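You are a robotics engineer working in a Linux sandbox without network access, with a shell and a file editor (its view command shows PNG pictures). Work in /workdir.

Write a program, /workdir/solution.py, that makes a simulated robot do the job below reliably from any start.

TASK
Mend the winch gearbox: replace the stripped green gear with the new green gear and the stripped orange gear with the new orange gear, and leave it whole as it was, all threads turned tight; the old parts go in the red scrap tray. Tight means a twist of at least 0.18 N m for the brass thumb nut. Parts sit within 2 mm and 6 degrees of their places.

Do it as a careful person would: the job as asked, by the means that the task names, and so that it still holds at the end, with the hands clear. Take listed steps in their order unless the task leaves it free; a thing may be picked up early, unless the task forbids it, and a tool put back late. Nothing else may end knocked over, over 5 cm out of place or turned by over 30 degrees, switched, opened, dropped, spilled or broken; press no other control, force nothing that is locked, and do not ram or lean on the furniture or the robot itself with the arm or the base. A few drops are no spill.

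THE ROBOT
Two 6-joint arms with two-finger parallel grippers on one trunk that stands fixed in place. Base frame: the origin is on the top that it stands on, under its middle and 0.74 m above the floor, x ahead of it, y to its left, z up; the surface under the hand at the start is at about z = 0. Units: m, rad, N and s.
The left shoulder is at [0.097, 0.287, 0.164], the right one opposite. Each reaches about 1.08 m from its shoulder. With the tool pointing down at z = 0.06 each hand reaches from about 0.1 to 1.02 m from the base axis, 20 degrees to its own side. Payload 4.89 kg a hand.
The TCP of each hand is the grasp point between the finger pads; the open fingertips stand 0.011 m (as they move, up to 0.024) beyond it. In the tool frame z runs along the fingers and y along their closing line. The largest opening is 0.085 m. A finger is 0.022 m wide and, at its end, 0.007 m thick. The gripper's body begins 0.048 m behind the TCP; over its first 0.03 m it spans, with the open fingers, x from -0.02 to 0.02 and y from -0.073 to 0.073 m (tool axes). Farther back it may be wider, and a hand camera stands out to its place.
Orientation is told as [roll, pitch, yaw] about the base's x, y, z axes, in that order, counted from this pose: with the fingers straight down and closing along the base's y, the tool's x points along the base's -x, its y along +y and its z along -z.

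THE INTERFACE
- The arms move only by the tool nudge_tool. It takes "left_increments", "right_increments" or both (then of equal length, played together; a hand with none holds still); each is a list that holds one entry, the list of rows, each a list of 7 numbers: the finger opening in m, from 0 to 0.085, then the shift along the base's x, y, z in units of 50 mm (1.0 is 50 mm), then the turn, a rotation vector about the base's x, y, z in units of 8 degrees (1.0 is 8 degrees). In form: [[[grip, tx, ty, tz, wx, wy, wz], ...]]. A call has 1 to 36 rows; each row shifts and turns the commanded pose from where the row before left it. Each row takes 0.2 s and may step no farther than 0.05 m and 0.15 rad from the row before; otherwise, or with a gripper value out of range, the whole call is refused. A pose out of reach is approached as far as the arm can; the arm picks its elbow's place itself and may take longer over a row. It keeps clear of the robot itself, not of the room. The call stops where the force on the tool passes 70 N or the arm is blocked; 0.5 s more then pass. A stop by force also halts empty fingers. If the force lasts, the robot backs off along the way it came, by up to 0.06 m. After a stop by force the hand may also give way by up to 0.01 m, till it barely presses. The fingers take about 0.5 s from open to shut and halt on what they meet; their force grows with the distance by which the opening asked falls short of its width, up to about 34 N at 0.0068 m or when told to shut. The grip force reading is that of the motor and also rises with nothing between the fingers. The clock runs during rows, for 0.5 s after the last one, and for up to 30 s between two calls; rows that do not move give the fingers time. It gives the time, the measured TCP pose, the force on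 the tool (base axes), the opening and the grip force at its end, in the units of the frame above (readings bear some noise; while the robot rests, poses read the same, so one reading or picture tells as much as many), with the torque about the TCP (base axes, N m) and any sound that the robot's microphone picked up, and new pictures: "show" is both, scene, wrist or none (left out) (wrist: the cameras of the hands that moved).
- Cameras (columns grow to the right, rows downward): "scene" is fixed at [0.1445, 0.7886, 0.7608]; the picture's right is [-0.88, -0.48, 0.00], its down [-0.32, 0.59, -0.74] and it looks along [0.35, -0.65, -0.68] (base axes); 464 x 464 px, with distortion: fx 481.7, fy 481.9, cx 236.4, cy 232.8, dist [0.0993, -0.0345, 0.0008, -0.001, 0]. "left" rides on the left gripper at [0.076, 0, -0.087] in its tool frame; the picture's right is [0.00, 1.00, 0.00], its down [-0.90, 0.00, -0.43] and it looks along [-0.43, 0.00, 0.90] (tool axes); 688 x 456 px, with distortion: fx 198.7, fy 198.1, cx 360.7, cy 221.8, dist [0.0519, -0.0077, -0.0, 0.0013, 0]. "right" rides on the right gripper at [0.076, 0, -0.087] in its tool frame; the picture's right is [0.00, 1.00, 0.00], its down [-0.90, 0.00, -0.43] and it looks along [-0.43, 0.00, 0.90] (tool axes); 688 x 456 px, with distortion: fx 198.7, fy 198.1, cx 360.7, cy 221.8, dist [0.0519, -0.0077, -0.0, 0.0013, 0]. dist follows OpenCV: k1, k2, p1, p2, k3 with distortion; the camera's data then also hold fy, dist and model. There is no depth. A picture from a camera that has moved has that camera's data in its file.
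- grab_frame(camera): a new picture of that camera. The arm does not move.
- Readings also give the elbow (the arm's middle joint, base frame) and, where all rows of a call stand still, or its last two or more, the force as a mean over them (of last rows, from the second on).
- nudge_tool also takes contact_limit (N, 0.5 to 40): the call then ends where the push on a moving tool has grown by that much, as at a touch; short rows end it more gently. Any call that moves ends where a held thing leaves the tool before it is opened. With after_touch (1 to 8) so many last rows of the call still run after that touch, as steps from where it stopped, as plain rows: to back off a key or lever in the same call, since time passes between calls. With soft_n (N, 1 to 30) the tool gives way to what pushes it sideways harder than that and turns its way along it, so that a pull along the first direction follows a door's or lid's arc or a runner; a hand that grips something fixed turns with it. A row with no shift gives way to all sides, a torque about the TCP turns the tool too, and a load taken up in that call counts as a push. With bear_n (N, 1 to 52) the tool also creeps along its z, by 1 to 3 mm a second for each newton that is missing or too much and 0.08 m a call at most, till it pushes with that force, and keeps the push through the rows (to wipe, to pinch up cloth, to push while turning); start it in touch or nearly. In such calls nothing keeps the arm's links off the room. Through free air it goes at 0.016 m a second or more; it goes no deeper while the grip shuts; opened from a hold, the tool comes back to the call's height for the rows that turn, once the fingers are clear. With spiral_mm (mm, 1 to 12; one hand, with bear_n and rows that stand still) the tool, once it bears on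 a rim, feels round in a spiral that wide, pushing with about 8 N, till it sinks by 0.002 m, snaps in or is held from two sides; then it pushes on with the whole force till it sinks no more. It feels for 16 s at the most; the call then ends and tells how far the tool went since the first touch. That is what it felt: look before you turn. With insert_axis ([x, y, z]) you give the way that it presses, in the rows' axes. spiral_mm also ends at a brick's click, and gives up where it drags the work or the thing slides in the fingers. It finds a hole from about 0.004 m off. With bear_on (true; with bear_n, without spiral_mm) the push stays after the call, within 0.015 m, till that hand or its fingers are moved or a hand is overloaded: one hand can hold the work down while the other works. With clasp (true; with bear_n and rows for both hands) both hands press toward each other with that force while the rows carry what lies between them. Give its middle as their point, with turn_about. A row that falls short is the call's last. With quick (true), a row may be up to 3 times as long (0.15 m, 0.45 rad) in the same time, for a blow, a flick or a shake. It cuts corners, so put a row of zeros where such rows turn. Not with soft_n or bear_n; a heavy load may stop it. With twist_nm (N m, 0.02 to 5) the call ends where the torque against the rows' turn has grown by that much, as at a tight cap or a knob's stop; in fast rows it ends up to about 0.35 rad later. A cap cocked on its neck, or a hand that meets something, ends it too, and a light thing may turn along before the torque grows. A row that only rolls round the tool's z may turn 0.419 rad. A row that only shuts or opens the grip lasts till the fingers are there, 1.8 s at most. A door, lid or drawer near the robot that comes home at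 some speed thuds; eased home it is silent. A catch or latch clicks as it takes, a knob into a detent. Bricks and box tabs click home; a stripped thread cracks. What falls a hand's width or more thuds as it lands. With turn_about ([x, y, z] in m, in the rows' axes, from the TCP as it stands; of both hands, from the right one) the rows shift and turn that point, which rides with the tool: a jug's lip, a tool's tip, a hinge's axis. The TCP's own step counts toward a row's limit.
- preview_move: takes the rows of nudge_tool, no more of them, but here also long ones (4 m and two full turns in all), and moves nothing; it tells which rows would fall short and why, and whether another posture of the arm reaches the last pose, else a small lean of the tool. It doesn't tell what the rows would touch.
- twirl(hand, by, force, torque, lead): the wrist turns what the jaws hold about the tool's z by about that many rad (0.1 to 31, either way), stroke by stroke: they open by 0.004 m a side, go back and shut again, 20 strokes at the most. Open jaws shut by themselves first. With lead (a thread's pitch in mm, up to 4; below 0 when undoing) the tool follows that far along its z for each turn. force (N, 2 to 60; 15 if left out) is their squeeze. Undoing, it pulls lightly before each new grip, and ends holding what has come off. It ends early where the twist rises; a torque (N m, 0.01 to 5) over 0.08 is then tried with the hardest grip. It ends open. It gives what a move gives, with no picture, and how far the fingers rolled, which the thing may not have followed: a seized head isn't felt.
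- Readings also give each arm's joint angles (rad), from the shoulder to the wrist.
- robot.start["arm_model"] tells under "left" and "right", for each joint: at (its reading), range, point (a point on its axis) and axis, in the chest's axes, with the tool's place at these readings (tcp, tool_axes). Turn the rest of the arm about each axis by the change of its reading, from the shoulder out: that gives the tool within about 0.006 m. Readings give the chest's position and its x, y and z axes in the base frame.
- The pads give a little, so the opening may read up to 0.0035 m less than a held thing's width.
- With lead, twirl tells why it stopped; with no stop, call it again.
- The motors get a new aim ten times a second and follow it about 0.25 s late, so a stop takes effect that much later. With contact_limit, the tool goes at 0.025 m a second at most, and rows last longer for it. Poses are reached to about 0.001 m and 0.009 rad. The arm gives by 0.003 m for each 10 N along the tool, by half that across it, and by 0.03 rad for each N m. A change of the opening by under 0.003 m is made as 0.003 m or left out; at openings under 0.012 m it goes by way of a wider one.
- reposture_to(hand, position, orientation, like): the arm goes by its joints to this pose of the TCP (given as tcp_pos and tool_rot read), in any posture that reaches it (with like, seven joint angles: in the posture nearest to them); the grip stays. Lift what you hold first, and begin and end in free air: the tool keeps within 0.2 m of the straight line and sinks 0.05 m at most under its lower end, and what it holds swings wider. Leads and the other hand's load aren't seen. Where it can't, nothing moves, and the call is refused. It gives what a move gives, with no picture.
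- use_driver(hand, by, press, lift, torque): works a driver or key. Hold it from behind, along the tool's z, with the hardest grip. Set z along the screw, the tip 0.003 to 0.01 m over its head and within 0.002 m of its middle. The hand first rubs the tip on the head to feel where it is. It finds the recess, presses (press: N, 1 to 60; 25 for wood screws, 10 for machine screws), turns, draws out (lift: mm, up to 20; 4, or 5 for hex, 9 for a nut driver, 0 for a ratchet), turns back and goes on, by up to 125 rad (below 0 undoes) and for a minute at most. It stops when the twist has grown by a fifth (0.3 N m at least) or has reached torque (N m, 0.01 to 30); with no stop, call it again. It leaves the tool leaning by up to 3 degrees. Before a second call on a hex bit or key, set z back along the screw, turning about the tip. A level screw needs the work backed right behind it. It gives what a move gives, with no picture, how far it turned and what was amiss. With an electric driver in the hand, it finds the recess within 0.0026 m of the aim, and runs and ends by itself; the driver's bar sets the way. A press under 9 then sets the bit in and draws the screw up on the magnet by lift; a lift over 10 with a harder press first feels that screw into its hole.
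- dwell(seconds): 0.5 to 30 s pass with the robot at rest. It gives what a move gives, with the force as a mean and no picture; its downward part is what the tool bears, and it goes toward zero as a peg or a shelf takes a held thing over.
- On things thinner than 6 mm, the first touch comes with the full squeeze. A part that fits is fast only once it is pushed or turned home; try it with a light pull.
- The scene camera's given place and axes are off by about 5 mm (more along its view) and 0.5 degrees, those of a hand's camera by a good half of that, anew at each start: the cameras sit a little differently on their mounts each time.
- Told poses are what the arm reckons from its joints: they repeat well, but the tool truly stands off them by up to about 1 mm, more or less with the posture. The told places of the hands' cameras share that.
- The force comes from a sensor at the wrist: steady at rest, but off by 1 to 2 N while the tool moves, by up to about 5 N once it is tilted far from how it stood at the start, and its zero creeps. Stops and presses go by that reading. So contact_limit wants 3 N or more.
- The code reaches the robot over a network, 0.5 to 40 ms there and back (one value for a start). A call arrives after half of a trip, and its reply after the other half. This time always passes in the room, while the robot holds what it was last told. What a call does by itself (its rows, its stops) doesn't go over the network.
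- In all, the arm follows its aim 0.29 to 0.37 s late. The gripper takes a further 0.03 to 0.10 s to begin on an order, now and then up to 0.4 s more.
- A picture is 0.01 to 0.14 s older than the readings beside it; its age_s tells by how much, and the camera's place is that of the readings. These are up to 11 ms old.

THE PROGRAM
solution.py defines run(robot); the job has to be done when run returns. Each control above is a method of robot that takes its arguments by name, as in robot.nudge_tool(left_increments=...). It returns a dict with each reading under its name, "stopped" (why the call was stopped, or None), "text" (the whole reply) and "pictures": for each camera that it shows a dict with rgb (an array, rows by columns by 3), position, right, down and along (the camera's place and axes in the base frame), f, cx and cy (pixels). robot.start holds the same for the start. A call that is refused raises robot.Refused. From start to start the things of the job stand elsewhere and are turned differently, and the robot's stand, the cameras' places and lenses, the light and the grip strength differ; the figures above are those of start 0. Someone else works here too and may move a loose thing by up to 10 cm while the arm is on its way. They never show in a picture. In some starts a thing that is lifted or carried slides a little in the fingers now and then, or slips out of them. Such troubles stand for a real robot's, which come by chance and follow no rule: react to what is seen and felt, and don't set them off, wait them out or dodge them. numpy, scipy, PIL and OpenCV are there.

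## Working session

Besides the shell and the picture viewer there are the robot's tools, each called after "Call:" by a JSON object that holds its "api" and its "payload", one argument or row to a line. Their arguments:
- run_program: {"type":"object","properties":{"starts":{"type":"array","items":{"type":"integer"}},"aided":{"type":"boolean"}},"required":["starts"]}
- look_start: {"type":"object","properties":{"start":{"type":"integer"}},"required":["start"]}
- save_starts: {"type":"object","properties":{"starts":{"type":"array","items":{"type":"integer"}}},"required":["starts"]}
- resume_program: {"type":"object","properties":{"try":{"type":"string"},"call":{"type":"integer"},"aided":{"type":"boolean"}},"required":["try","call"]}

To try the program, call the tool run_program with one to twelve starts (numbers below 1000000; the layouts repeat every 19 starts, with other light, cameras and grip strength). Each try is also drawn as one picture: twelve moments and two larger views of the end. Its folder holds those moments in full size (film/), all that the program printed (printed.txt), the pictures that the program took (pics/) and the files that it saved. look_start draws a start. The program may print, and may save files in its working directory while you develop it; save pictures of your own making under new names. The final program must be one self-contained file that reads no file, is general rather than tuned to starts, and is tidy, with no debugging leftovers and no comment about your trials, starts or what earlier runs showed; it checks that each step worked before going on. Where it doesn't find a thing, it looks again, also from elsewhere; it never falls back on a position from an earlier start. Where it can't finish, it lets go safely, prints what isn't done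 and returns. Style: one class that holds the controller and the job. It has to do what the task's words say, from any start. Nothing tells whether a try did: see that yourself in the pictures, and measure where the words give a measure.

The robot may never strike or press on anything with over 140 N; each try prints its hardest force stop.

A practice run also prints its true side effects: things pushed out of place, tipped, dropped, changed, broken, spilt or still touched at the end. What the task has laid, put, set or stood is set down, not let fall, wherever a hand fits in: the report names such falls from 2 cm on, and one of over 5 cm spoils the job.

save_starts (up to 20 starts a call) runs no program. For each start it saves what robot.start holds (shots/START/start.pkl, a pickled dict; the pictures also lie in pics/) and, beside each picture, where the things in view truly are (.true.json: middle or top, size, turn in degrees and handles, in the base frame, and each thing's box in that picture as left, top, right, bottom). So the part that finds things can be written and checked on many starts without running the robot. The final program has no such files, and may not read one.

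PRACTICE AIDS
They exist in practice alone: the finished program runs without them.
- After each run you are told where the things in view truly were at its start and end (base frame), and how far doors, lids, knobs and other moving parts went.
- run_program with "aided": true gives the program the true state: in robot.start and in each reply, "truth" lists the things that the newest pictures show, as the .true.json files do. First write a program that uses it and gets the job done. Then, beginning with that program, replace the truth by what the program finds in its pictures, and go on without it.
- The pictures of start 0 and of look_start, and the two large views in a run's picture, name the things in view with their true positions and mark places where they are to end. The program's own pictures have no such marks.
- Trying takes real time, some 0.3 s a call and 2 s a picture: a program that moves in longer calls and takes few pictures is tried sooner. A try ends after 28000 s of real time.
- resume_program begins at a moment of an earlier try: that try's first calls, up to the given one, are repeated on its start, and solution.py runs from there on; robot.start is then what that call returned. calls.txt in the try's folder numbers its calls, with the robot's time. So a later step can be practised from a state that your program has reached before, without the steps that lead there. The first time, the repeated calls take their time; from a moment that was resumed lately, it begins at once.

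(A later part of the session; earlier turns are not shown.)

```bash
cd /workdir; sed -n 660,1000p dev/main.py; cat dev/rec.py; cat dev/build.sh
```

```text
    def pick_up(self, part):
        """Takes a loose part from the table, looking for it again where it is not at its last place."""
        for _ in range(8):
            grip = self.choose_grip(part)
            if grip is None:
                self.fetch(part)
                continue
            self.travel(grip + at(z=0.045), part.width + 0.02)
            view, expected = self.look(), part.pose
            if not self.measure(view, part):
                if not self.spot(view, part):
                    self.search(part)
            elif distance(part.pose, expected) < 0.01:
                turn = grip[5] - (expected if part.kind == "bar" else part.pose)[5]
                self.take(part, self.holding(part, part.pose, turn))
                self.move(self.aim + at(z=0.04), step=0.02)
                return
        raise RuntimeError(f"{part.name} does not stand where it can be taken")

    def fetch(self, part):
        """Has the right hand lay a part where the left one reaches it."""
        if self.hand == "right":
            raise RuntimeError(f"{part.name} is out of reach")
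        self.change_to("right")
        self.transfer(part, self.lay_aside)
        self.change_to("left")

    def lift_off(self, part):
        """Draws a part off its pin."""
        if part.kind == "nut":
            self.unscrew(part)
        else:
            self.take(part, self.holding(part, part.pose))
        if self.touch(part.pin_top + 0.004 - self.carried(part)[2], force=10):
            self.touch(part.pose[2] - self.carried(part)[2])
            self.let_go()
            raise InterruptedError(f"{part.name} did not come off")

    def transfer(self, part, put):
        """Takes the part from wherever it is and puts it somewhere, starting anew where that goes wrong."""
        for _ in range(8):
            try:
                if self.held is None and self.on_pin(part) and self.measure_on_pin(part):
                    self.lift_off(part)
                if self.held is None:
                    self.pick_up(part)
                return put(part)
            except InterruptedError as trouble:
                print(f"Trying again: {trouble}.")
        raise RuntimeError(f"{part.name} could not be moved")

    def set_down(self, part, pose):
        """Lowers the held part until it touches; lets go and says so if that is at the pose's height."""
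        self.travel(self.carrying(part, pose + at(z=0.04)))
        self.touch(-0.05, force=4)
        if self.carried(part)[2] > pose[2] + 0.006:
            self.move(self.aim + at(z=0.03), step=0.02)
            return False
        self.let_go()
        part.pose[2] = pose[2]
        return True

    def free_spots(self, part):
        """Poses on the bare table that suit the held part and both arms, the nearest first."""
        here = self.carried(part)
        places = grid(np.arange(0.15, 0.52, 0.01), np.arange(-0.3, 0.31, 0.01)).reshape(-1, 3)
        for place in sorted(places, key=lambda place: distance(place, here)):
            pose = at(*place, self.seat(part)[5])
            grip, points = self.carrying(part, pose), apply(frame(pose), self.footprint(part))
            if (all(distance(grip, foot) > FOOT_ROOM + 0.02 for foot in FEET.values())
                    and all(distance(place, taken) > 0.05 for taken in self.taken_spots)
                    and not self.ground(points, 0.025).any()
                    and self.clearance(grip, part.width + 0.02, 0.015) > 0
                    and self.shows(self.overview, points[None], "wood").mean() > 0.9
                    and self.reachable(grip)):
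                yield pose

    def lay_aside(self, part):
        self.inspect(part)
        pose = next(self.free_spots(part), None)
        if pose is None:
            raise RuntimeError(f"there is no room to lay {part.name} aside")
        if not self.set_down(part, pose):
            self.taken_spots.append(pose)
            raise InterruptedError(f"something lies where {part.name} was to be laid")
        self.measure(self.look(), part)

    def free_slots(self, part):
        """Places in the tray's own frame that are empty and in reach, the nearest to the arm first."""
        x, y = TRAY_HALF - 0.014 - part.half
        slots = grid(np.linspace(-x, x, 9), np.linspace(-y, y, 3), TRAY_FLOOR).reshape(-1, 3)
        for slot in sorted(slots, key=lambda slot: distance(apply(frame(self.tray), slot), FEET[self.hand])):
            pose = at(*apply(frame(self.tray), slot), self.seat(part)[5])
            if all(distance(slot, taken) > 0.058 for taken in self.taken_slots) and self.reachable(self.carrying(part, pose)):
                yield slot, pose

    def scrap(self, part):
        """Sets the held part down in the tray."""
        for _ in range(4):
            slot, pose = next(self.free_slots(part), (None, None))
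            if slot is None:
                raise RuntimeError("there is no room within reach in the tray")
            self.travel(self.carrying(part, pose + at(z=0.045)))
            if not self.find_tray(self.look()) and not any(self.find_tray(view) for view in self.look_out()):
                raise RuntimeError("the tray was not found")
            if distance(apply(frame(self.tray), slot), pose) < 0.02:
                break
        stands = self.set_down(part, at(*apply(frame(self.tray), slot), pose[5]))
        self.taken_slots.append(slot)
        if not stands:
            raise InterruptedError(f"something lies where {part.name} was to go")

    def fit_on(self, part):
        """Puts the held part on its pin, brings it home and checks that it is."""
        start = at(spin=STROKE / 2 * (part.kind == "nut"))
        self.travel(self.carrying(part, self.seat(part, part.pin_top + 0.01) + start))
        self.inspect(part)
        self.settle(self.carrying(part, self.seat(part, part.pin_top + 0.002) + start))
        self.slide_down(part, THREAD_TOP if part.kind == "nut" else part.seat[2])
        if part.kind == "nut":
            self.screw_on(part)
        else:
            self.let_go()
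        if not self.measure_on_pin(part) or part.pose[2] > part.seat[2] + 0.0015:
            raise InterruptedError(f"{part.name} is not in its place")

    def slide_down(self, part, foot):
        """Feels the held part down its pin to a height, turning a gear until its teeth mesh."""
        way, idle_twist = 1, self.read("moment")[2]
        for _ in range(14):
            self.touch(foot - 0.002 - self.carried(part)[2], force=6)
            height = self.carried(part)[2]
            if height < foot + 0.0012:
                return
            if height > part.pin_top - 0.0015 and part.kind != "bar":
                self.move(self.aim, self.aim, bear_n=6, spiral_mm=3)
                continue
            meshing = part.kind == "gear" and height < foot + 0.01
            self.move(self.aim + at(spin=0.04 * way * meshing), self.aim + at(spin=0.04 * way * meshing), bear_n=5)
            if way * (self.read("moment")[2] - idle_twist) < -0.05:
                way = -way
        self.touch(part.pin_top + 0.01 - self.carried(part)[2], force=15)
        raise InterruptedError(f"{part.name} did not go down its pin")

    # ---- Threads ----

    def nut_grip(self, nut, foot, turn):
        return self.holding(nut, self.seat(nut, np.clip(foot, nut.seat[2], THREAD_TOP)), turn)

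    def wind(self, nut, start, end):
        """Turns the nut stroke by stroke from one height toward another; downward, only until it resists."""
        way, loose = np.sign(end - start), nut.width + 0.006
        squeeze = 0.0 if way > 0 else nut.width - 0.005
        idle = self.read("moment")[2]
        for foot in np.arange(start, end, way * STROKE_RISE):
            begin = self.nut_grip(nut, foot, -way * STROKE / 2)
            back = [(self.aim, loose), (np.r_[begin[:5], self.aim[5]], loose), (begin, loose), (begin, squeeze)]
            if self.play(back, turn=0.4) or self.move(self.aim + way * at(z=STROKE_RISE, spin=STROKE), turn=0.4):
                self.set_grip(loose)
                self.move(self.aim + at(z=0.03))
                raise InterruptedError(f"the fingers met something at {nut.name}")
            if way < 0 and self.read("moment")[2] - idle > 0.08:
                break
        self.set_grip(loose)

    def unscrew(self, nut):
        """Winds the nut to the end of its thread and takes hold of it."""
        self.go_round(nut, self.nut_grip(nut, nut.pose[2], 0))
        self.wind(nut, nut.pose[2], THREAD_TOP + 0.0005)
        nut.pose = self.seat(nut, THREAD_TOP)
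        grip = self.nut_grip(nut, THREAD_TOP, 0)
        self.move(grip)
        self.close_on(nut, grip)

    def screw_on(self, nut):
        """Starts the held nut on its thread, winds it down and tightens it."""
        self.move(self.carrying(nut, self.seat(nut, self.carried(nut)[2]) - at(spin=STROKE / 2)), turn=0.18, bear_n=5)
        self.held, nut.pose = None, self.seat(nut, THREAD_TOP)
        self.set_grip(nut.width + 0.006)
        self.wind(nut, THREAD_TOP - STROKE_RISE, nut.seat[2] - 0.001)
        self.move(self.aim + at(z=0.03))
        if not self.measure_on_pin(nut) or nut.pose[2] > nut.seat[2] + 0.0015:
            raise InterruptedError(f"{nut.name} did not run down its thread")
        self.tighten(nut)

    def tighten(self, nut):
        """Turns the nut on in small steps, with the hardest grip, until the wrist feels enough twist."""
        grip, most = self.nut_grip(nut, nut.seat[2], STROKE / 2), 0.0
        self.settle(grip + at(z=0.02))
        for _ in range(4):
            self.move(grip)
            idle = self.read("moment")[2]
            self.set_grip(0.0)
            while most < WANTED_TWIST and self.aim[5] > grip[5] - STROKE:
                self.move(self.aim + at(spin=-0.025))
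                most = max(most, self.read("moment")[2] - idle)
            self.set_grip(nut.width + 0.006)
            if most >= ENOUGH_TWIST:
                self.move(self.aim + at(z=0.03))
                return
        raise RuntimeError(f"{nut.name} took a twist of only {most:.2f} N m")

    # ---- The job ----

    def survey(self):
        """Clears the arms off the work, calibrates the left camera and finds all that the job needs."""
        for hand in SIDES:
            self.take_hand(hand)
            self.move(np.r_[self.aim[:2], LOOKOUTS[0][2:3], self.aim[3:]])
        if self.move(*self.swing()):
            raise RuntimeError("the right arm is blocked")
        self.take_hand("left")
        self.overview = self.first_look()
        self.gearbox = frame(self.calibrate(self.overview))
        for part in (*self.nuts, self.bar, self.blue, *self.old_gears):
            part.pose = self.seat(part)
        self.find_leaflet(self.overview)
        if not self.find_tray(self.overview) and not any(self.find_tray(view) for view in self.look_out()):
            raise RuntimeError("the tray was not found")
        for gear in self.new_gears:
            if not self.spot(self.overview, gear):
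                self.search(gear)

    def check(self):
        """Looks the finished work over from above."""
        view = next(self.look_out())
        self.find_tray(view)
        for gear in self.old_gears:
            if not (self.spot(view, gear) and self.in_tray(gear)):
                print(f"{gear.name} is not seen in the tray")

    def withdraw(self):
        """Sets down what is still held and lifts the hand clear."""
        try:
            if self.held:
                self.transfer(self.held, self.lay_aside)
            self.move(self.aim + at(z=0.05))
            self.travel(LOOKOUTS[0], WIDE_OPEN)
        except (InterruptedError, RuntimeError, self.robot.Refused) as trouble:
            print(f"The hand could not be taken clear: {trouble}.")

    def steps(self):
        moves = [("take off", part, self.lay_aside) for part in (*self.nuts, self.bar, self.blue)]
        moves += [("scrap", gear, self.scrap) for gear in self.old_gears]
        moves += [("fit", part, self.fit_on) for part in (*self.new_gears, self.blue, self.bar, *self.nuts)]
        return [("find the things", self.survey, ()),
                *((f"{verb} {part.name}", self.transfer, (part, put)) for verb, part, put in moves),
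                ("check the work", self.check, ())]

    def run(self):
        steps = self.steps()
        for number, (_, action, arguments) in enumerate(steps):
            try:
                action(*arguments)
            except (InterruptedError, RuntimeError, self.robot.Refused) as trouble:
                print(f"Stopped: {trouble}. Not done: {', '.join(step[0] for step in steps[number:])}.")
                self.withdraw()
                return
        print("The gearbox is mended.")


def run(robot):
    GearboxMender(robot).run()


# ======== DEV RECORDER (not part of the final program) ========
import pickle as _pk, traceback as _tb, time as _time
np.set_printoptions(precision=4, suppress=True, linewidth=250)
_LOG = open('log.txt', 'w')
def _log(*a): print(*a, file=_LOG, flush=True)
def _p(p): return 'None' if p is None else '[%.1f %.1f %.1f | %.1f %.1f %.1f]' % (*(np.asarray(p[:3]) * 1e3), *np.degrees(p[3:6]))
class _Rob:
    def __init__(s, r): s.r = r; s.start = r.start; s.Refused = r.Refused; s.n = 0; s.truth = {}; s.pv = 0; s.clock = 0
    def __getattr__(s, name):
        f = getattr(s.r, name)
        def call(**k):
            s.n += 1
            try: r = f(**k)
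            except s.Refused as e: _log('REFUSED', name, e, k); raise
            if name == 'preview_move':
                if 'every row is in reach' not in r: _log('  #%d preview NO' % s.n, r['text'][:200].replace('\n', ' '))
                return r
            if name == 'grab_frame':
                s.lastpic = r
                for t in r.get('truth', []):
                    key = t['name']; c = t.get('centre') or t.get('top')
                    if 'maze' in key.lower(): continue
                    val = (c, t.get('yaw'), t.get('tilt'), t.get('foot_top_z'))
                    old = s.truth.setdefault(key, [])
                    if val not in old[-2:] or (val != old[-1] and 'nut' not in key): old.append(val); _log('      T', key, *val)
                return r
            h = 'left' if 'left_increments' in k or k.get('hand') == 'left' else 'right'
            rows = k.get(h + '_increments', [[]])[0]; s.clock = r['clock']
            extra = {a: b for a, b in r.items() if not (a.startswith(('left_', 'right_', 'chest', 'stopped')) or a in ('text', 'clock', 'pictures', 'truth') or 'joints allow' in a)}
            _log('  #%d t=%.1f' % (s.n, r['clock']), h[0], 'n%d' % len(rows), ' '.join('%s=%s' % (a[:6], b) for a, b in k.items() if 'incre' not in a), _p(np.r_[r[h + '_tcp_pos'], r[h + '_tool_rot']]), 'F', r[h + '_contact_force'], 'Mz', r[h + '_moment'][2], 'op', r[h + '_opening'], r[h + '_grasp_force'], 'STOP ' + r['stopped'][:120] if r['stopped'] else '', extra or '')
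            return r
        return call
class _Dev(GearboxMender):
    nv = 0
    def look(s):
        v = super().look(); s.nv += 1
        _log('    VIEW %d' % s.nv)
        _pk.dump(dict(lens=v.lens, hand=v.hand, opening=v.opening, mount=v.eye.mount, white=v.eye.white, truth=s.robot.lastpic.get('truth'), which=s.hand, gearbox=s.gearbox, leaflet=s.leaflet, tray=s.tray, held=s.held and s.held.name, parts={p.name: (p.pose, p.grasp) for p in s.parts}), open('v%03d.pkl' % s.nv, 'wb'))
        return v
    def scan(s, *a, **k):
        t = _time.process_time(); r = super().scan(*a, **k); _log('      scan n%d %.2f' % (len(a[1]), r[0]), _p(r[1]), 'cpu %.1f' % (_time.process_time() - t)); return r
    def fit(s, *a, **k):
        r = super().fit(*a, **k); _log('      fit n%d %.2f' % (len(a[1]), r[0]), _p(r[1])); return r
def _wrap(name):
    f = getattr(GearboxMender, name)
    def g(s, *a, **k):
        _log('>', name, *[getattr(x, 'name', getattr(x, '__name__', None)) or (_p(x) if np.shape(x) == (6,) else x if isinstance(x, (str, float)) else '') for x in a], '(call %d)' % s.robot.n)
        try: r = f(s, *a, **k)
        except (InterruptedError, RuntimeError) as e: _log('<!', name, repr(e)); raise
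        if name in ('spot', 'inspect', 'measure_on_pin', 'measure'):
            p = [x for x in a if hasattr(x, 'grasp')][0]; _log('<', name, r if isinstance(r, (bool, np.bool_)) else '', _p(p.grasp if name == 'inspect' else p.pose))
        return r
    g.__name__ = name
    setattr(_Dev, name, g)
for _n in 'survey calibrate change_to find_tray spot search measure measure_on_pin inspect close_on let_go pick_up fetch lift_off transfer set_down lay_aside scrap fit_on slide_down unscrew screw_on tighten check withdraw'.split() + globals().get('_MORE', []):
    if hasattr(GearboxMender, _n): _wrap(_n)
def run(robot):
    r = _Rob(robot)
    try: _Dev(r).run()
    except Exception: _log(_tb.format_exc()); print(_tb.format_exc()[-1500:])
    print('clock', r.clock, 'calls', r.n)
#!/bin/sh
cd /workdir
if [ "$1" = final ]; then cp dev/main.py solution.py; else cat dev/main.py dev/rec.py > solution.py; fi
```

```bash
cd /workdir; ls runs | tail -14; cat dev/ev.sh; cat dev/vw.py; cat dev/tab.py
```

```text
012_start51
013_start0
014_start1
014_start10
014_start11
014_start12
014_start2
014_start3
014_start4
014_start5
014_start6
014_start7
014_start8
014_start9
#!/bin/sh
grep -B${3:-12} -A${4:-12} -m${5:-1} "$2" runs/$1/log.txt | cut -c1-${6:-170}
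import sys,pickle,glob; sys.path.insert(0,'/workdir/dev')
from main import *
np.set_printoptions(precision=3,suppress=True,linewidth=200)
class Fake:
    Refused=Exception; start={}
def P(p): return 'None' if p is None else '[%.1f %.1f %.1f | %.1f %.1f %.1f]' % (*(np.asarray(p[:3]) * 1e3), *np.degrees(p[3:6]))
def load(run,n):
    d=pickle.load(open(glob.glob('/workdir/runs/%s*/v%03d.pkl'%(run,n))[0],'rb'))
    m=GearboxMender(Fake()); m.hand=d['which']; m.gearbox,m.leaflet,m.tray=d['gearbox'],d['leaflet'],d['tray']
    eye=m.eyes[m.hand]=SimpleNamespace(mount=d['mount'],white=d['white'])
    for p in m.parts:
        p.pose,p.grasp=d['parts'].get(p.name,(None,None))
        if p.name==d['held']: m.held=p
    v=SimpleNamespace(raw=d['lens']['rgb'],rgb=cv2.GaussianBlur(d['lens']['rgb'].astype('f4'),(0,0),0.6)/d['white'],lens=d['lens'],hand=d['hand'],opening=d['opening'],eye=eye,truth=d['truth'],tag='%s/%d'%(run,n))
    return m,v
def draw(m,v,outline,matrix,z=3,pad=12):
    im=cv2.resize(v.raw,None,fx=z,fy=z,interpolation=cv2.INTER_CUBIC)
    Q=apply(matrix,m.silhouette(v,outline,matrix)); uv=m.project(v,Q); ok=m.visible(v,Q)
    for p,k in zip(uv,ok): cv2.circle(im,tuple(np.int32(((p+0.5)*z-0.5)*16)),14,(0,255,255) if k else (255,0,255),-1,cv2.LINE_AA,4)
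    a=np.maximum((uv.min(0)-pad)*z,0).astype(int); b=((uv.max(0)+pad)*z).astype(int)
    return im[a[1]:b[1],a[0]:b[0]]
def crop(v,r=(0,0,688,456),z=1):
    im=cv2.resize(v.raw[r[1]:r[3],r[0]:r[2]],None,fx=z,fy=z,interpolation=cv2.INTER_CUBIC); cv2.putText(im,v.tag,(4,14),0,0.5,(255,255,0),1); return im
def sheet(ims,W=1900,p='/tmp/m.png'):
    rows=[[]]
    for i in ims:
        if i.size==0: continue
        if sum(j.shape[1] for j in rows[-1])+i.shape[1]>W and rows[-1]: rows.append([])
        rows[-1].append(i[:,:W])
    out=[]; W=max(sum(i.shape[1] for i in r) for r in rows)
    for r in rows:
        h=max(i.shape[0] for i in r); o=np.hstack([cv2.copyMakeBorder(i,0,h-i.shape[0],0,0,0) for i in r]); out.append(cv2.copyMakeBorder(o,0,0,0,W-o.shape[1],0))
    cv2.imwrite(p,np.vstack(out)[:,:,::-1])
if __name__=='__main__':
    import argparse
    a=argparse.ArgumentParser(); a.add_argument('v',nargs='+'); a.add_argument('-z',type=float,default=0.9); a.add_argument('-r',default='0,0,688,456'); a=a.parse_args()
    ims=[]
    for s in a.v:
        run,ns=s.split(':')
        ims+=[crop(load(run,int(n))[1],list(map(int,a.r.split(','))),a.z) for n in ns.split(',')]
    sheet(ims)
import sys,glob,re,collections
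# per step: fit qualities and values across runs
D=collections.defaultdict(list)
for f in sorted(sum([glob.glob('runs/%s*/log.txt'%a) for a in sys.argv[1:]],[])):
    st=f.split('/')[1]; cur=None; fits=[]; phase=''
    for l in open(f):
        if l.startswith('> transfer'): phase=l.split('(')[0].split()[-1]
        m=re.match(r'> (measure_on_pin|inspect|measure) +(the [a-z ]+?) *\(',l)
        if m: cur=(m[1],m[2].replace('first ','').replace('second ',''),phase); fits=[]; sc=None
        m=re.match(r' +scan n\d+ (-?[\d.]+)',l)
        if m and cur and sc is None: sc=float(m[1])
        m=re.match(r' +fit n\d+ ([\d.]+) \[(.*)\]',l)
        if m and cur: fits.append((float(m[1]),[float(x) for x in m[2].replace('|','').split()]))
        if l.startswith('< '+(cur[0]+' ' if cur else '??')): D[cur].append((st,sc,fits)); cur=None
for k in sorted(D):
    print(*k); v=[x for x in D[k] if x[2]]
    print('   scan',*['%2d'%(100*x[1]) for x in v]); print('   q   ',*['%2d'%(100*x[2][0][0]) for x in v])
    if k[0]=='measure_on_pin': print('   z   ',*[x[2][0][1][2] for x in v])
    if k[0]=='inspect':
        print('   x   ',*[x[2][0][1][0] for x in v]); print('   z/tilt',*['%s/%s'%(x[2][-1][1][2],x[2][-1][1][4]) for x in v])
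```

```bash
cd /workdir; for d in runs/014*; do echo == $d; grep -A6 "> measure_on_pin the bearing bar" $d/log.txt | grep -E "scan|fit|T .*bar" | cut -c1-150; done
```

```text
== runs/014_start1
      scan n80 0.96 [329.4 34.9 65.0 | 0.0 0.0 90.0] cpu 0.0
      fit n160 0.80 [329.4 34.9 65.3 | 0.0 0.0 90.0]
      T bearing bar [0.33, 0.034, 0.076] -90.0 0 [0.066, 0.086]
      scan n80 0.95 [329.4 34.9 65.0 | 0.0 0.0 90.0] cpu 0.0
      fit n160 0.62 [329.4 34.9 64.9 | 0.0 0.0 90.0]
== runs/014_start10
      scan n80 0.93 [279.7 -115.6 66.0 | 0.0 0.0 90.0] cpu 0.0
      fit n160 0.68 [279.7 -115.6 67.0 | 0.0 0.0 90.0]
      T bearing bar [0.28, -0.115, 0.076] -90.0 0 [0.066, 0.086]
      scan n80 0.91 [279.7 -115.6 65.0 | 0.0 0.0 90.0] cpu 0.0
      fit n160 0.50 [279.7 -115.6 65.9 | 0.0 0.0 90.0]
== runs/014_start11
      scan n80 0.91 [330.4 -15.4 65.0 | 0.0 0.0 90.1] cpu 0.0
      fit n160 0.74 [330.4 -15.4 66.4 | 0.0 0.0 90.1]
      T bearing bar [0.33, -0.015, 0.076] -90.0 0 [0.066, 0.086]
      scan n80 0.89 [330.4 -15.4 66.0 | 0.0 0.0 90.1] cpu 0.0
      fit n160 0.58 [330.4 -15.4 65.7 | 0.0 0.0 90.1]
== runs/014_start12
      scan n80 0.97 [330.4 -65.4 67.0 | 0.0 0.0 90.0] cpu 0.0
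      fit n160 0.74 [330.4 -65.4 66.3 | 0.0 0.0 90.0]
      T bearing bar [0.33, -0.066, 0.076] -90.0 0 [0.066, 0.086]
      scan n80 0.97 [330.4 -65.4 66.0 | 0.0 0.0 90.0] cpu 0.0
      fit n160 0.66 [330.4 -65.4 65.5 | 0.0 0.0 90.0]
== runs/014_start2
      scan n80 0.88 [280.1 -65.4 66.0 | 0.0 0.0 90.1] cpu 0.0
      fit n160 0.72 [280.1 -65.4 65.1 | 0.0 0.0 90.1]
      T bearing bar [0.281, -0.065, 0.076] -90.0 0 [0.066, 0.086]
      scan n80 0.81 [280.1 -65.4 68.0 | 0.0 0.0 90.1] cpu 0.0
      fit n160 0.27 [280.1 -65.4 67.8 | 0.0 0.0 90.1]
== runs/014_start3
      scan n80 0.86 [280.9 -65.5 66.0 | 0.0 0.0 90.0] cpu 0.0
      fit n160 0.62 [280.9 -65.5 65.7 | 0.0 0.0 90.0]
      T bearing bar [0.28, -0.066, 0.076] -90.0 0 [0.066, 0.086]
      scan n80 0.92 [280.9 -65.5 65.0 | 0.0 0.0 90.0] cpu 0.0
      fit n160 0.78 [280.9 -65.5 65.6 | 0.0 0.0 90.0]
== runs/014_start4
      scan n80 0.95 [279.3 34.6 66.0 | 0.0 0.0 90.1] cpu 0.0
      fit n160 0.75 [279.3 34.6 66.4 | 0.0 0.0 90.1]
      T bearing bar [0.28, 0.034, 0.076] -90.0 0 [0.066, 0.086]
      scan n80 0.95 [279.3 34.6 65.0 | 0.0 0.0 90.1] cpu 0.0
      fit n160 0.75 [279.3 34.6 66.0 | 0.0 0.0 90.1]
== runs/014_start5
      scan n80 0.93 [329.2 -15.1 67.0 | 0.0 0.0 90.1] cpu 0.0
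      fit n160 0.79 [329.2 -15.1 65.9 | 0.0 0.0 90.1]
      T bearing bar [0.33, -0.016, 0.076] -90.0 0 [0.066, 0.086]
      scan n80 0.97 [329.2 -15.1 65.0 | 0.0 0.0 90.1] cpu 0.0
      fit n160 0.75 [329.2 -15.1 65.1 | 0.0 0.0 90.1]
== runs/014_start6
      scan n80 0.79 [329.9 34.7 66.0 | 0.0 0.0 90.1] cpu 0.0
      fit n160 0.77 [329.9 34.7 65.0 | 0.0 0.0 90.1]
      T bearing bar [0.33, 0.035, 0.076] -90.0 0 [0.066, 0.086]
      scan n80 0.74 [329.9 34.7 65.0 | 0.0 0.0 90.1] cpu 0.0
      fit n160 0.53 [329.9 34.7 66.3 | 0.0 0.0 90.1]
== runs/014_start7
      scan n80 0.94 [280.7 34.2 66.0 | 0.0 0.0 90.0] cpu 0.0
      fit n160 0.71 [280.7 34.2 66.3 | 0.0 0.0 90.0]
      T bearing bar [0.28, 0.034, 0.076] -90.0 0 [0.066, 0.086]
      scan n80 0.96 [280.7 34.2 65.0 | 0.0 0.0 90.0] cpu 0.0
      fit n160 0.71 [280.7 34.2 65.2 | 0.0 0.0 90.0]
== runs/014_start8
      scan n80 0.92 [330.0 83.9 66.0 | 0.0 0.0 89.9] cpu 0.0
      fit n160 0.75 [330.0 83.9 65.9 | 0.0 0.0 89.9]
      T bearing bar [0.33, 0.084, 0.076] -90.0 0 [0.066, 0.086]
      scan n80 0.92 [330.0 83.9 65.0 | 0.0 0.0 89.9] cpu 0.0
      fit n160 0.50 [330.0 83.9 65.2 | 0.0 0.0 89.9]
== runs/014_start9
      scan n80 0.91 [279.4 -65.2 67.0 | 0.0 0.0 89.9] cpu 0.0
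      fit n160 0.78 [279.4 -65.2 65.9 | 0.0 0.0 89.9]
      T bearing bar [0.28, -0.066, 0.076] -90.0 0 [0.066, 0.086]
      scan n80 0.91 [279.4 -65.2 67.0 | 0.0 0.0 89.9] cpu 0.0
      fit n160 0.82 [279.4 -65.2 65.3 | 0.0 0.0 89.9]
```

```bash
cd /workdir; awk '/> unscrew the first nut/{c++} c==1' runs/014_start4/log.txt | head -100 | cut -c1-150
```

```text
> unscrew the first nut (call 24)
  #25 t=43.2 l n1  [279.2 123.5 123.2 | -0.1 -0.1 -89.7] F [-0.1, -0.2, 0.4] Mz 0.02 op 0.0435 0.1  
  #26 t=44.1 l n1  [279.3 123.8 121.6 | -0.1 -0.2 -90.2] F [-0.1, 0.1, 0.3] Mz 0.02 op 0.0435 0.0  
  #27 t=45.0 l n1  [279.3 123.7 119.3 | -0.2 -0.2 -89.7] F [0.0, 0.1, 0.6] Mz 0.01 op 0.0435 0.1  
  #28 t=45.9 l n1  [279.1 124.9 117.6 | -0.1 -0.2 -90.2] F [-0.4, -0.5, 0.4] Mz 0.01 op 0.0435 0.0  
  #29 t=47.9 l n7 contac=5 [279.0 124.7 97.8 | -0.1 -0.2 -90.2] F [-0.2, 0.2, 0.5] Mz 0.01 op 0.0435 0.1  
  #30 t=50.4 l n5  [279.0 123.4 97.6 | -0.2 -0.2 -132.2] F [0.3, 0.0, 0.4] Mz 0.0 op 0.026 39.9  
  #31 t=51.9 l n4  [279.9 123.5 98.1 | -0.1 -0.2 -47.9] F [3.1, -1.8, 0.1] Mz -0.01 op 0.026 39.5  
  #32 t=54.8 l n7  [279.1 123.8 97.9 | 0.0 -0.1 -132.3] F [0.4, -0.4, 0.8] Mz 0.0 op 0.0256 39.8  
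  #33 t=56.3 l n4  [279.4 123.8 98.2 | 0.0 -0.2 -47.9] F [3.0, -2.4, 0.0] Mz -0.02 op 0.0256 39.4  
  #34 t=59.1 l n7  [279.4 123.7 97.3 | -0.1 -0.3 -132.3] F [1.1, -1.4, 1.0] Mz 0.03 op 0.0253 39.6  
  #35 t=60.6 l n4  [279.5 123.7 97.5 | 0.1 -0.3 -48.4] F [3.3, -2.2, 0.2] Mz -0.02 op 0.0253 39.6  
  #36 t=63.9 l n7  [279.3 123.7 97.6 | 0.1 0.0 -132.1] F [2.0, -2.7, 0.2] Mz 0.01 op 0.0256 39.5  
  #37 t=65.4 l n4  [279.5 123.7 97.7 | 0.3 -0.2 -48.4] F [3.5, -2.8, -0.2] Mz -0.02 op 0.0256 40.0  
  #38 t=68.7 l n7  [279.3 123.9 98.6 | 0.1 -0.1 -132.1] F [1.8, -2.6, 1.5] Mz 0.0 op 0.026 40.1  
  #39 t=70.2 l n4  [279.7 123.8 98.8 | 0.2 -0.2 -48.3] F [3.5, -2.6, 0.4] Mz -0.02 op 0.026 40.0  
  #40 t=73.5 l n7  [279.4 123.9 97.9 | 0.2 -0.3 -132.0] F [2.5, -3.2, 0.1] Mz -0.03 op 0.026 39.9  
  #41 t=74.9 l n4  [279.8 123.8 98.1 | 0.2 -0.3 -48.4] F [6.0, -3.9, -0.4] Mz -0.02 op 0.026 39.1  
  #42 t=78.2 l n7  [278.6 123.2 98.1 | 0.2 -0.2 -132.1] F [3.0, -3.5, 0.4] Mz 0.02 op 0.0256 39.7  
  #43 t=79.7 l n4  [280.0 123.2 98.3 | 0.0 -0.7 -48.2] F [7.7, -4.9, 0.7] Mz -0.02 op 0.0256 40.4  
  #44 t=83.0 l n7  [278.9 123.5 98.6 | 0.3 -0.1 -132.2] F [4.9, -3.5, 0.3] Mz 0.0 op 0.0253 39.9  
  #45 t=84.5 l n4  [279.8 123.8 98.9 | 0.3 -0.6 -48.4] F [7.7, -4.9, -0.3] Mz -0.02 op 0.0253 39.5  
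  #46 t=87.8 l n7  [279.0 123.7 99.1 | 0.2 -0.2 -132.2] F [4.4, -4.1, 0.6] Mz -0.01 op 0.0256 39.8  
  #47 t=89.5 l n4  [279.7 123.7 98.8 | 0.2 -0.4 -48.0] F [7.9, -5.6, -0.3] Mz -0.02 op 0.0256 40.1  
  #48 t=93.0 l n7  [279.0 123.7 100.1 | 0.3 -0.1 -132.1] F [4.9, -6.0, 0.8] Mz -0.02 op 0.026 39.6  
  #49 t=94.5 l n4  [279.6 123.6 100.2 | 0.3 -0.5 -48.4] F [7.0, -4.7, 0.2] Mz -0.03 op 0.026 40.3  
  #50 t=97.5 l n7  [279.2 124.1 99.2 | 0.4 -0.1 -132.2] F [5.7, -5.4, 0.1] Mz 0.0 op 0.0253 40.0  
  #51 t=99.0 l n4  [279.5 124.0 99.4 | 0.2 -0.4 -48.3] F [8.6, -5.9, 0.4] Mz -0.02 op 0.0253 40.0  
  #52 t=102.3 l n7  [278.9 123.5 99.5 | 0.3 0.0 -132.3] F [6.5, -4.0, 0.3] Mz 0.01 op 0.0256 40.0  
  #53 t=103.8 l n4  [279.7 123.5 99.7 | 0.2 -0.8 -48.7] F [10.7, -5.5, 0.4] Mz -0.03 op 0.0256 39.4  
  #54 t=107.1 l n7  [278.1 123.2 99.2 | 0.2 -0.2 -132.0] F [6.0, -8.2, 0.4] Mz 0.02 op 0.0256 39.8  
  #55 t=108.6 l n4  [279.8 123.4 99.2 | 0.3 -0.8 -48.6] F [11.3, -6.4, 0.4] Mz -0.04 op 0.0253 39.8  
  #56 t=111.9 l n7  [279.4 124.2 101.2 | 0.6 0.0 -132.2] F [8.2, -5.2, 0.3] Mz 0.0 op 0.0253 40.0  
  #57 t=113.7 l n4  [279.4 124.2 101.5 | 0.2 -0.6 -48.3] F [7.6, -4.7, -0.2] Mz -0.02 op 0.0253 40.1  
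  #58 t=117.0 l n7  [278.7 123.6 99.8 | 0.7 -0.2 -132.3] F [9.3, -9.6, 0.0] Mz 0.01 op 0.026 39.7  
  #59 t=118.4 l n4  [279.9 123.8 99.8 | 0.2 -0.8 -48.7] F [11.4, -6.9, 0.4] Mz -0.02 op 0.026 39.8  
  #60 t=121.7 l n7  [278.3 123.0 99.9 | 0.5 -0.1 -132.2] F [8.1, -9.8, 0.4] Mz -0.05 op 0.0253 39.6  
  #61 t=123.2 l n4  [280.2 123.1 100.2 | 0.4 -1.0 -48.5] F [14.2, -8.3, 0.1] Mz -0.03 op 0.0253 39.7  
  #62 t=126.5 l n7  [279.2 123.9 101.5 | 0.5 -0.1 -132.2] F [11.2, -9.3, -0.2] Mz 0.01 op 0.0253 39.9  
  #63 t=128.0 l n4  [279.5 123.9 101.8 | 0.4 -0.8 -48.8] F [9.6, -7.3, 0.1] Mz -0.02 op 0.0253 40.5  
  #64 t=131.7 l n7  [278.8 123.5 99.9 | 0.4 0.0 -132.3] F [8.8, -10.4, -0.2] Mz -0.04 op 0.0253 39.8  
  #65 t=133.2 l n4  [279.6 123.6 100.4 | 0.3 -0.9 -48.7] F [15.1, -8.6, 0.2] Mz -0.02 op 0.0253 39.8  
  #66 t=136.4 l n7  [278.9 123.7 102.4 | 0.6 0.0 -132.2] F [9.8, -8.4, 2.2] Mz 0.01 op 0.0253 40.1  
  #67 t=137.9 l n4  [279.5 124.1 102.7 | 0.3 -1.1 -48.4] F [12.9, -8.8, 0.1] Mz -0.04 op 0.0253 40.0  
  #68 t=141.2 l n7  [278.7 123.5 101.0 | 0.7 -0.1 -132.2] F [8.7, -10.2, 0.2] Mz -0.03 op 0.0253 39.5  
  #69 t=142.7 l n4  [279.6 123.7 101.5 | 0.4 -0.9 -48.5] F [13.8, -8.6, 0.4] Mz -0.03 op 0.0253 40.1  
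  #70 t=146.0 l n7  [278.8 123.7 101.7 | 0.7 0.2 -132.3] F [12.5, -8.5, -0.1] Mz -0.02 op 0.0253 39.6  
  #71 t=147.5 l n4  [279.5 123.8 102.2 | 0.4 -1.0 -48.7] F [13.3, -8.9, 0.1] Mz -0.03 op 0.0253 39.5  
  #72 t=150.8 l n7  [279.0 123.9 102.2 | 0.8 0.0 -132.2] F [11.8, -10.3, 0.5] Mz 0.01 op 0.0253 39.7  
  #73 t=152.4 l n4  [279.4 123.9 102.5 | 0.3 -1.0 -48.4] F [13.0, -9.4, 0.5] Mz -0.02 op 0.0253 40.1  
  #74 t=155.6 l n7  [279.0 123.9 102.2 | 1.0 0.1 -132.3] F [13.1, -11.6, 0.4] Mz 0.02 op 0.0253 39.5  
  #75 t=157.0 l n4  [279.4 123.9 102.5 | 0.5 -1.0 -48.6] F [12.8, -8.8, 0.0] Mz -0.03 op 0.0253 40.4  
  #76 t=160.1 l n7  [279.4 124.2 102.7 | 0.8 -0.1 -132.1] F [13.5, -9.9, 0.4] Mz 0.0 op 0.0253 39.9  
  #77 t=161.6 l n4  [278.9 124.4 102.7 | 0.5 -1.0 -48.8] F [12.4, -9.0, 0.1] Mz -0.03 op 0.0253 40.2  
  #78 t=164.7 l n7  [278.8 123.9 100.4 | 0.9 0.1 -132.3] F [13.7, -10.0, 0.1] Mz 0.01 op 0.0253 39.5  
  #79 t=166.2 l n4  [279.1 124.0 100.6 | 0.4 -0.9 -48.4] F [13.8, -10.6, -1.2] Mz -0.02 op 0.0253 39.7  
  #80 t=169.5 l n7  [278.8 123.5 104.1 | 0.8 0.2 -132.4] F [10.9, -9.1, 0.3] Mz -0.02 op 0.0253 39.1  
  #81 t=171.0 l n4  [279.6 124.0 104.5 | 0.4 -1.0 -48.6] F [13.5, -9.6, 0.4] Mz -0.04 op 0.0253 40.0  
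  #82 t=174.1 l n7  [278.6 123.5 103.5 | 0.8 0.1 -132.3] F [12.9, -9.8, 0.2] Mz -0.01 op 0.0253 39.3  
  #83 t=175.5 l n4  [279.6 123.5 103.9 | 0.5 -1.1 -48.5] F [13.2, -8.2, -0.1] Mz -0.03 op 0.0253 39.8  
  #84 t=178.8 l n7  [278.7 123.8 103.3 | 0.9 0.1 -132.2] F [13.3, -9.3, 0.0] Mz 0.0 op 0.0253 39.9  
  #85 t=180.3 l n4  [279.5 123.6 103.6 | 0.5 -1.0 -48.7] F [13.2, -7.7, 0.1] Mz -0.03 op 0.0253 40.3  
  #86 t=183.6 l n7  [279.2 124.3 103.4 | 0.9 0.3 -132.2] F [12.0, -8.2, 1.1] Mz 0.01 op 0.0253 40.1  
  #87 t=185.1 l n4  [279.0 124.2 103.6 | 0.5 -0.9 -48.5] F [13.1, -9.5, 0.3] Mz -0.03 op 0.0253 39.7  
  #88 t=188.4 l n7  [278.7 123.8 103.7 | 0.9 0.3 -132.2] F [13.6, -9.3, 0.5] Mz -0.01 op 0.0253 40.0  
  #89 t=189.9 l n4  [279.5 123.8 103.7 | 0.5 -1.0 -48.4] F [12.8, -8.5, 0.2] Mz -0.03 op 0.0253 39.7  
  #90 t=193.2 l n7  [279.0 123.9 103.2 | 0.7 0.2 -132.4] F [13.1, -8.3, 0.1] Mz -0.02 op 0.0253 39.4  
  #91 t=194.8 l n4  [279.4 124.0 103.5 | 0.4 -1.1 -48.5] F [13.0, -9.1, -0.2] Mz -0.02 op 0.0253 39.5  
  #92 t=198.2 l n7  [279.0 123.9 104.0 | 0.6 0.1 -132.2] F [12.2, -9.3, -0.2] Mz 0.0 op 0.0253 39.7  
  #93 t=199.6 l n4  [279.4 124.1 104.5 | 0.4 -1.1 -48.5] F [13.1, -8.8, -0.2] Mz -0.02 op 0.0253 39.8  
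  #94 t=201.1 l n1  [279.5 124.0 104.5 | 0.4 -1.1 -48.6] F [-0.2, 0.0, 0.4] Mz 0.01 op 0.0312 0.0  
  #95 t=203.0 l n6  [275.8 127.0 102.9 | 0.3 0.0 -90.2] F [5.5, 1.5, -0.9] Mz 0.05 op 0.0319 2.7  
> close_on the first nut [279.2 123.9 103.5 | 0.0 0.0 -89.9] (call 95)
  #96 t=204.1 l n1  [279.3 126.7 103.6 | 0.4 -0.1 -90.3] F [16.5, 1.3, -0.1] Mz 0.06 op 0.0253 39.7  
  #97 t=205.2 l n4 contac=10 [279.3 126.7 103.6 | 0.4 -0.1 -90.3] F [0.9, -0.2, -0.1] Mz 0.0 op 0.0253 40.0 STOP stopped in row 3 (left hand): the for
  #98 t=206.1 l n1 contac=5 [279.3 126.7 103.6 | 0.4 -0.1 -90.3] F [0.5, 0.0, 0.0] Mz -0.02 op 0.0253 39.6  
> let_go (call 98)
  #99 t=207.2 l n1  [279.3 126.7 103.6 | 0.4 -0.1 -90.3] F [-0.1, -0.3, 0.2] Mz 0.0 op 0.0431 0.1  
  #100 t=208.2 l n2  [279.3 126.8 143.5 | 0.5 -0.1 -90.3] F [-0.4, -0.4, -0.4] Mz 0.0 op 0.0431 0.1  
<! lift_off InterruptedError('the first nut did not come off')
> measure_on_pin the first nut (call 100)
  #101 t=209.5 l n3  [279.0 124.3 143.3 | 0.0 0.2 -89.8] F [-0.5, 0.2, 0.8] Mz -0.01 op 0.0431 0.0  
  #102 t=210.4 l n1  [279.1 124.3 143.3 | 0.0 0.2 -89.8] F [-0.3, 0.2, 0.3] Mz -0.01 op 0.0431 0.1  
      T brass thumb nut [0.28, 0.124, 0.083] 90.0 0 [0.075, 0.09]
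    VIEW 8
      scan n26 0.91 [279.2 123.9 74.5 | 0.0 0.0 -89.9] cpu 0.0
      fit n52 0.77 [279.2 123.9 74.5 | 0.0 0.0 -89.9]
< measure_on_pin True [279.2 123.9 74.5 | 0.0 0.0 -89.9]
> lift_off the first nut (call 103)
```

```bash
cd /workdir; python3 dev/tab.py 014 | cut -c1-200
```

```text
inspect the bearing bar fit_on
   scan 93 96 92 93 95 94 85 94 95 92 92
   q    85 71 77 77 85 78 82 87 81 83 78
   x    -47.1 -47.8 -48.1 -47.9 -47.3 -47.4 -47.3 -48.0 -48.0 -47.8 -47.6
   z/tilt -32.2/0.2 -31.1/1.0 -31.6/1.0 -31.4/0.4 -31.3/0.7 -31.5/0.4 -31.7/0.2 -30.9/-0.0 -31.9/0.3 -31.5/0.6 -31.9/0.6
inspect the bearing bar lay_aside
   scan 93 95 94 91 93 92 92 98 93 90 93
   q    96 64 85 65 87 72 85 90 83 86 76
   x    -46.6 -47.6 -46.9 -47.8 -46.8 -47.2 -47.4 -46.6 -46.2 -47.6 -47.1
   z/tilt -31.0/0.3 -32.8/0.3 -31.6/0.4 -32.8/0.7 -31.1/0.7 -32.1/0.4 -32.0/0.3 -30.8/0.4 -31.8/0.3 -31.1/0.4 -32.3/0.3
inspect the blue gear fit_on
   scan 87 87 87 87 80 87 88 91 92 87 88
   q    77 62 80 79 55 74 77 87 80 78 81
   x    0.8 -2.2 -0.2 -0.5 -2.6 0.9 0.5 -1.0 -1.0 -1.2 -0.7
   z/tilt -32.3/0.5 -34.0/1.4 -31.3/1.5 -32.1/1.0 -35.8/1.3 -31.8/0.5 -31.5/0.2 -33.0/0.5 -32.6/0.4 -33.7/0.1 -31.8/1.2
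inspect the blue gear lay_aside
   scan 88 88 87 87 92 85 88 88 92 88 84
   q    75 70 72 75 81 65 80 81 77 76 77
   x    -0.1 -0.5 -0.6 -1.0 -1.1 -0.8 -0.1 -0.6 -0.9 -0.7 -0.3
   z/tilt -31.8/0.1 -29.3/1.4 -29.9/1.5 -31.3/1.3 -30.9/1.1 -30.8/0.5 -31.8/0.5 -31.4/0.7 -31.8/0.7 -32.0/0.8 -30.1/1.0
inspect the new green gear fit_on
   scan 65 61 62 62 60 61 62 68 53 59
   q    69 71 66 67 65 65 67 70 67 66
   x    0.1 -0.5 -0.4 0.1 1.2 -0.1 0.9 -1.2 0.6 1.0
   z/tilt -43.8/0.2 -42.1/0.2 -41.6/-1.1 -41.2/-1.1 -42.4/0.2 -42.1/1.1 -41.0/-1.7 -42.1/-0.9 -42.9/0.1 -42.1/-1.1
inspect the new green gear lay_aside
   scan 63 62
   q    59 68
   x    -0.3 -1.6
   z/tilt -41.4/-1.9 -43.6/0.2
inspect the new orange gear fit_on
   scan 78 81 81 80 77 77 76 81 73 72
   q    71 79 77 72 71 69 79 75 78 75
   x    -0.4 -1.0 -1.2 -0.5 -0.6 -0.5 -0.7 -0.3 -0.4 0.5
   z/tilt -42.0/0.9 -40.8/0.5 -41.1/0.8 -41.1/-0.0 -40.7/0.2 -41.2/1.0 -41.4/0.6 -41.1/-0.4 -41.6/-0.0 -40.5/-0.3
inspect the new orange gear lay_aside
   scan 78 76
   q    70 72
   x    -0.9 -0.4
   z/tilt -41.5/1.2 -41.3/0.2
inspect the nut fit_on
   scan 100 100 100 99 100 99 100 98 100 99 100 98 100 100 99 98
   q    96 87 92 88 87 85 88 77 83 88 92 90 94 87 94 88
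   x    -0.4 -0.8 0.4 0.0 0.1 0.5 0.9 2.6 -0.5 0.2 0.4 -1.3 -0.1 -0.1 -0.7 0.7
   z/tilt -26.6/0.1 -27.3/-0.0 -26.3/0.1 -27.8/-0.6 -27.9/-0.6 -27.6/-0.3 -26.7/-0.6 -24.6/0.3 -27.4/-0.4 -26.3/-0.2 -25.9/0.0 -26.8/0.2 -25.9/0.8 -27.1/-0.1 -27.2/-0.6 -26.5/-0.5
inspect the nut lay_aside
   scan 99 100 99 96 98 95 98 98 100 97 99 99 96 94 100 98 98 100 100 100 98 97 94 96
   q    98 87 94 83 96 92 85 83 88 88 87 90 81 90 85 88 87 96 94 90 88 90 87 88
   x    -1.1 -0.6 -0.7 -0.6 -1.2 -0.9 -1.0 -1.8 -0.9 -1.2 -0.3 0.3 -0.2 -1.2 0.2 -1.2 1.5 -0.1 -0.1 -1.4 -1.7 -1.2 -0.9 -0.4
   z/tilt -27.1/0.3 -27.2/-0.3 -26.6/0.5 -26.7/1.1 -26.9/-0.5 -27.2/1.7 -27.9/-0.6 -27.3/2.2 -26.4/-1.1 -26.7/0.1 -26.6/-1.2 -26.5/0.6 -27.4/-0.6 -28.0/0.9 -26.8/-1.5 -26.2/1.7 -26.2/-0.5 -25.8/0.7 -2
measure the bearing bar fit_on
   scan 99 98 99 97 100 99 100 99 98 99 99  9 99
   q    90 82 83 88 82 91 80 92 87 85 89  5 88
measure the bearing bar lay_aside
   scan 99 99 96 100 99 100 100 99 99 99 100
   q    90 83 89 83 88 85 89 93 85 87 89
measure the blue gear fit_on
   scan 96 92 88 94 95 95 95 93 99  1 98 93 95
   q    90 80 86 83 88 82 84 91 90  0 88 90 85
measure the blue gear lay_aside
   scan 98 87 88 92 97 96 97 92 98 90 92
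   q    91 82 87 79 85 84 87 91 89 90 89
measure the new green gear fit_on
   scan 83 68 75 75 77 84 87 86 83 75
   q    85 78 83 75 85 81 87 88 84 84
measure the new green gear lay_aside
   scan 70 82 66
   q    73 79 88
measure the new orange gear fit_on
   scan 87 78 65 86 83 90 80 89 92 86
   q    86 80 84 74 78 85 87 85 88 81
measure the new orange gear lay_aside
   scan 82 89 81
   q    82 79 81
measure the nut fit_on
   scan 97 97 86 92 92 93 96 92 89 86 96 98 98 98 94 93
   q    90 92 96 81 79 79 88 90 77 81 88 90 85 90 87 90
measure the nut lay_aside
   scan 96 98 96 95 92 91 95 96 96 92 96 94 90 87 96 93 92 94 100 99 91 94 92 85
   q    85 83 77 81 92 92 81 75 92 88 88 88 83 77 92 94 92 90 85 79 88 90 96 92
measure_on_pin the bearing bar fit_on
   scan 95 91 89 97 92 95 97 74 96 92 91
   q    62 50 57 66 78 75 75 53 71 50 82
   z    64.9 65.9 65.7 65.5 65.6 66.0 65.1 66.3 65.2 65.2 65.3
measure_on_pin the bearing bar lay_aside
   scan 96 93 91 97 88 81 86 95 93 79 94 92 91
   q    80 68 74 74 72 27 62 75 79 77 71 75 78
   z    65.3 67.0 66.4 66.3 65.1 67.8 65.7 66.4 65.9 65.0 66.3 65.9 65.9
measure_on_pin the blue gear fit_on
   scan 79 78 72 74 77 81 77 76 88 60 65
   q    79 74 74 71 80 73 74 81 78 75 77
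   z    47.2 48.9 47.9 47.5 48.1 48.1 47.5 47.8 48.6 46.0 46.7
measure_on_pin the blue gear lay_aside
   scan 86 74 64 75 74 70 73 78 82 77 70
   q    82 69 78 76 79 72 76 81 74 73 80
   z    47.9 47.9 47.4 48.1 47.8 47.0 46.9 47.7 47.5 47.0 47.5
measure_on_pin the new green gear fit_on
   scan 70 53 51 66 62 66 70 72 56 59
   q    82 56 69 73 70 73 77 77 71 74
   z    29.1 28.9 28.5 29.7 29.4 29.5 29.2 28.9 28.6 29.7
measure_on_pin the new green gear lay_aside
   scan 73
   q    82
   z    29.6
measure_on_pin the new orange gear fit_on
   scan 76 68 63 70 69 72 73 82 73 71
   q    71 60 70 75 65 69 77 78 79 79
   z    38.8 38.3 37.3 39.1 37.3 37.3 37.9 38.3 37.7 37.7
measure_on_pin the new orange gear lay_aside
   scan 62
   q    72
   z    38.0
measure_on_pin the nut fit_on
   scan 78 77 89 87 74 73 79 76 79 76 81 81 75 81 90 84 68 68 78 77 76 77 78 79 65 72 85 85 78 76 77 82
   q    81 85 77 90 81 83 79 73 73 67 79 63 85 85 73 75 62 69 88 67 81 71 77 77 73 79 71 77 85 83 77 75
   z    70.6 70.3 71.1 70.7 70.1 69.7 70.3 70.8 70.2 70.2 70.4 70.6 70.2 70.1 71.0 70.9 70.4 70.4 70.4 70.6 70.3 69.9 70.4 70.3 70.1 69.9 71.0 70.6 70.1 70.1 70.9 70.5
measure_on_pin the nut lay_aside
   scan 73 88 78 79 75 82 77 81 76 91 93 76 79 72 91 73 72 82 79 88 81 86 77 87 76 79
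   q    67 83 79 73 79 77 71 67 69 85 81 73 77 67 77 73 75 81 83 77 75 77 79 77 81 71
   z    70.6 70.5 70.2 70.5 70.0 70.4 70.0 70.7 70.2 75.8 71.0 70.6 70.5 70.3 74.5 70.5 69.8 70.2 70.3 70.7 70.1 70.9 69.3 70.4 70.0 70.6
measure_on_pin the stripped green gear scrap
   scan 43 39 30 39 39 39 43 40 51 34 33
   q    56 46 51 52 56 42 54 56 63 49 50
   z    29.6 29.5 29.2 29.5 29.3 29.4 29.1 29.0 29.6 28.5 29.0
measure_on_pin the stripped orange gear scrap
   scan 47 45 42 45 44 50 49 45 53 49 44
   q    55 40 50 46 44 48 51 52 55 54 54
   z    38.6 39.2 39.2 38.7 39.3 38.1 38.1 38.9 38.8 38.2 38.5
```

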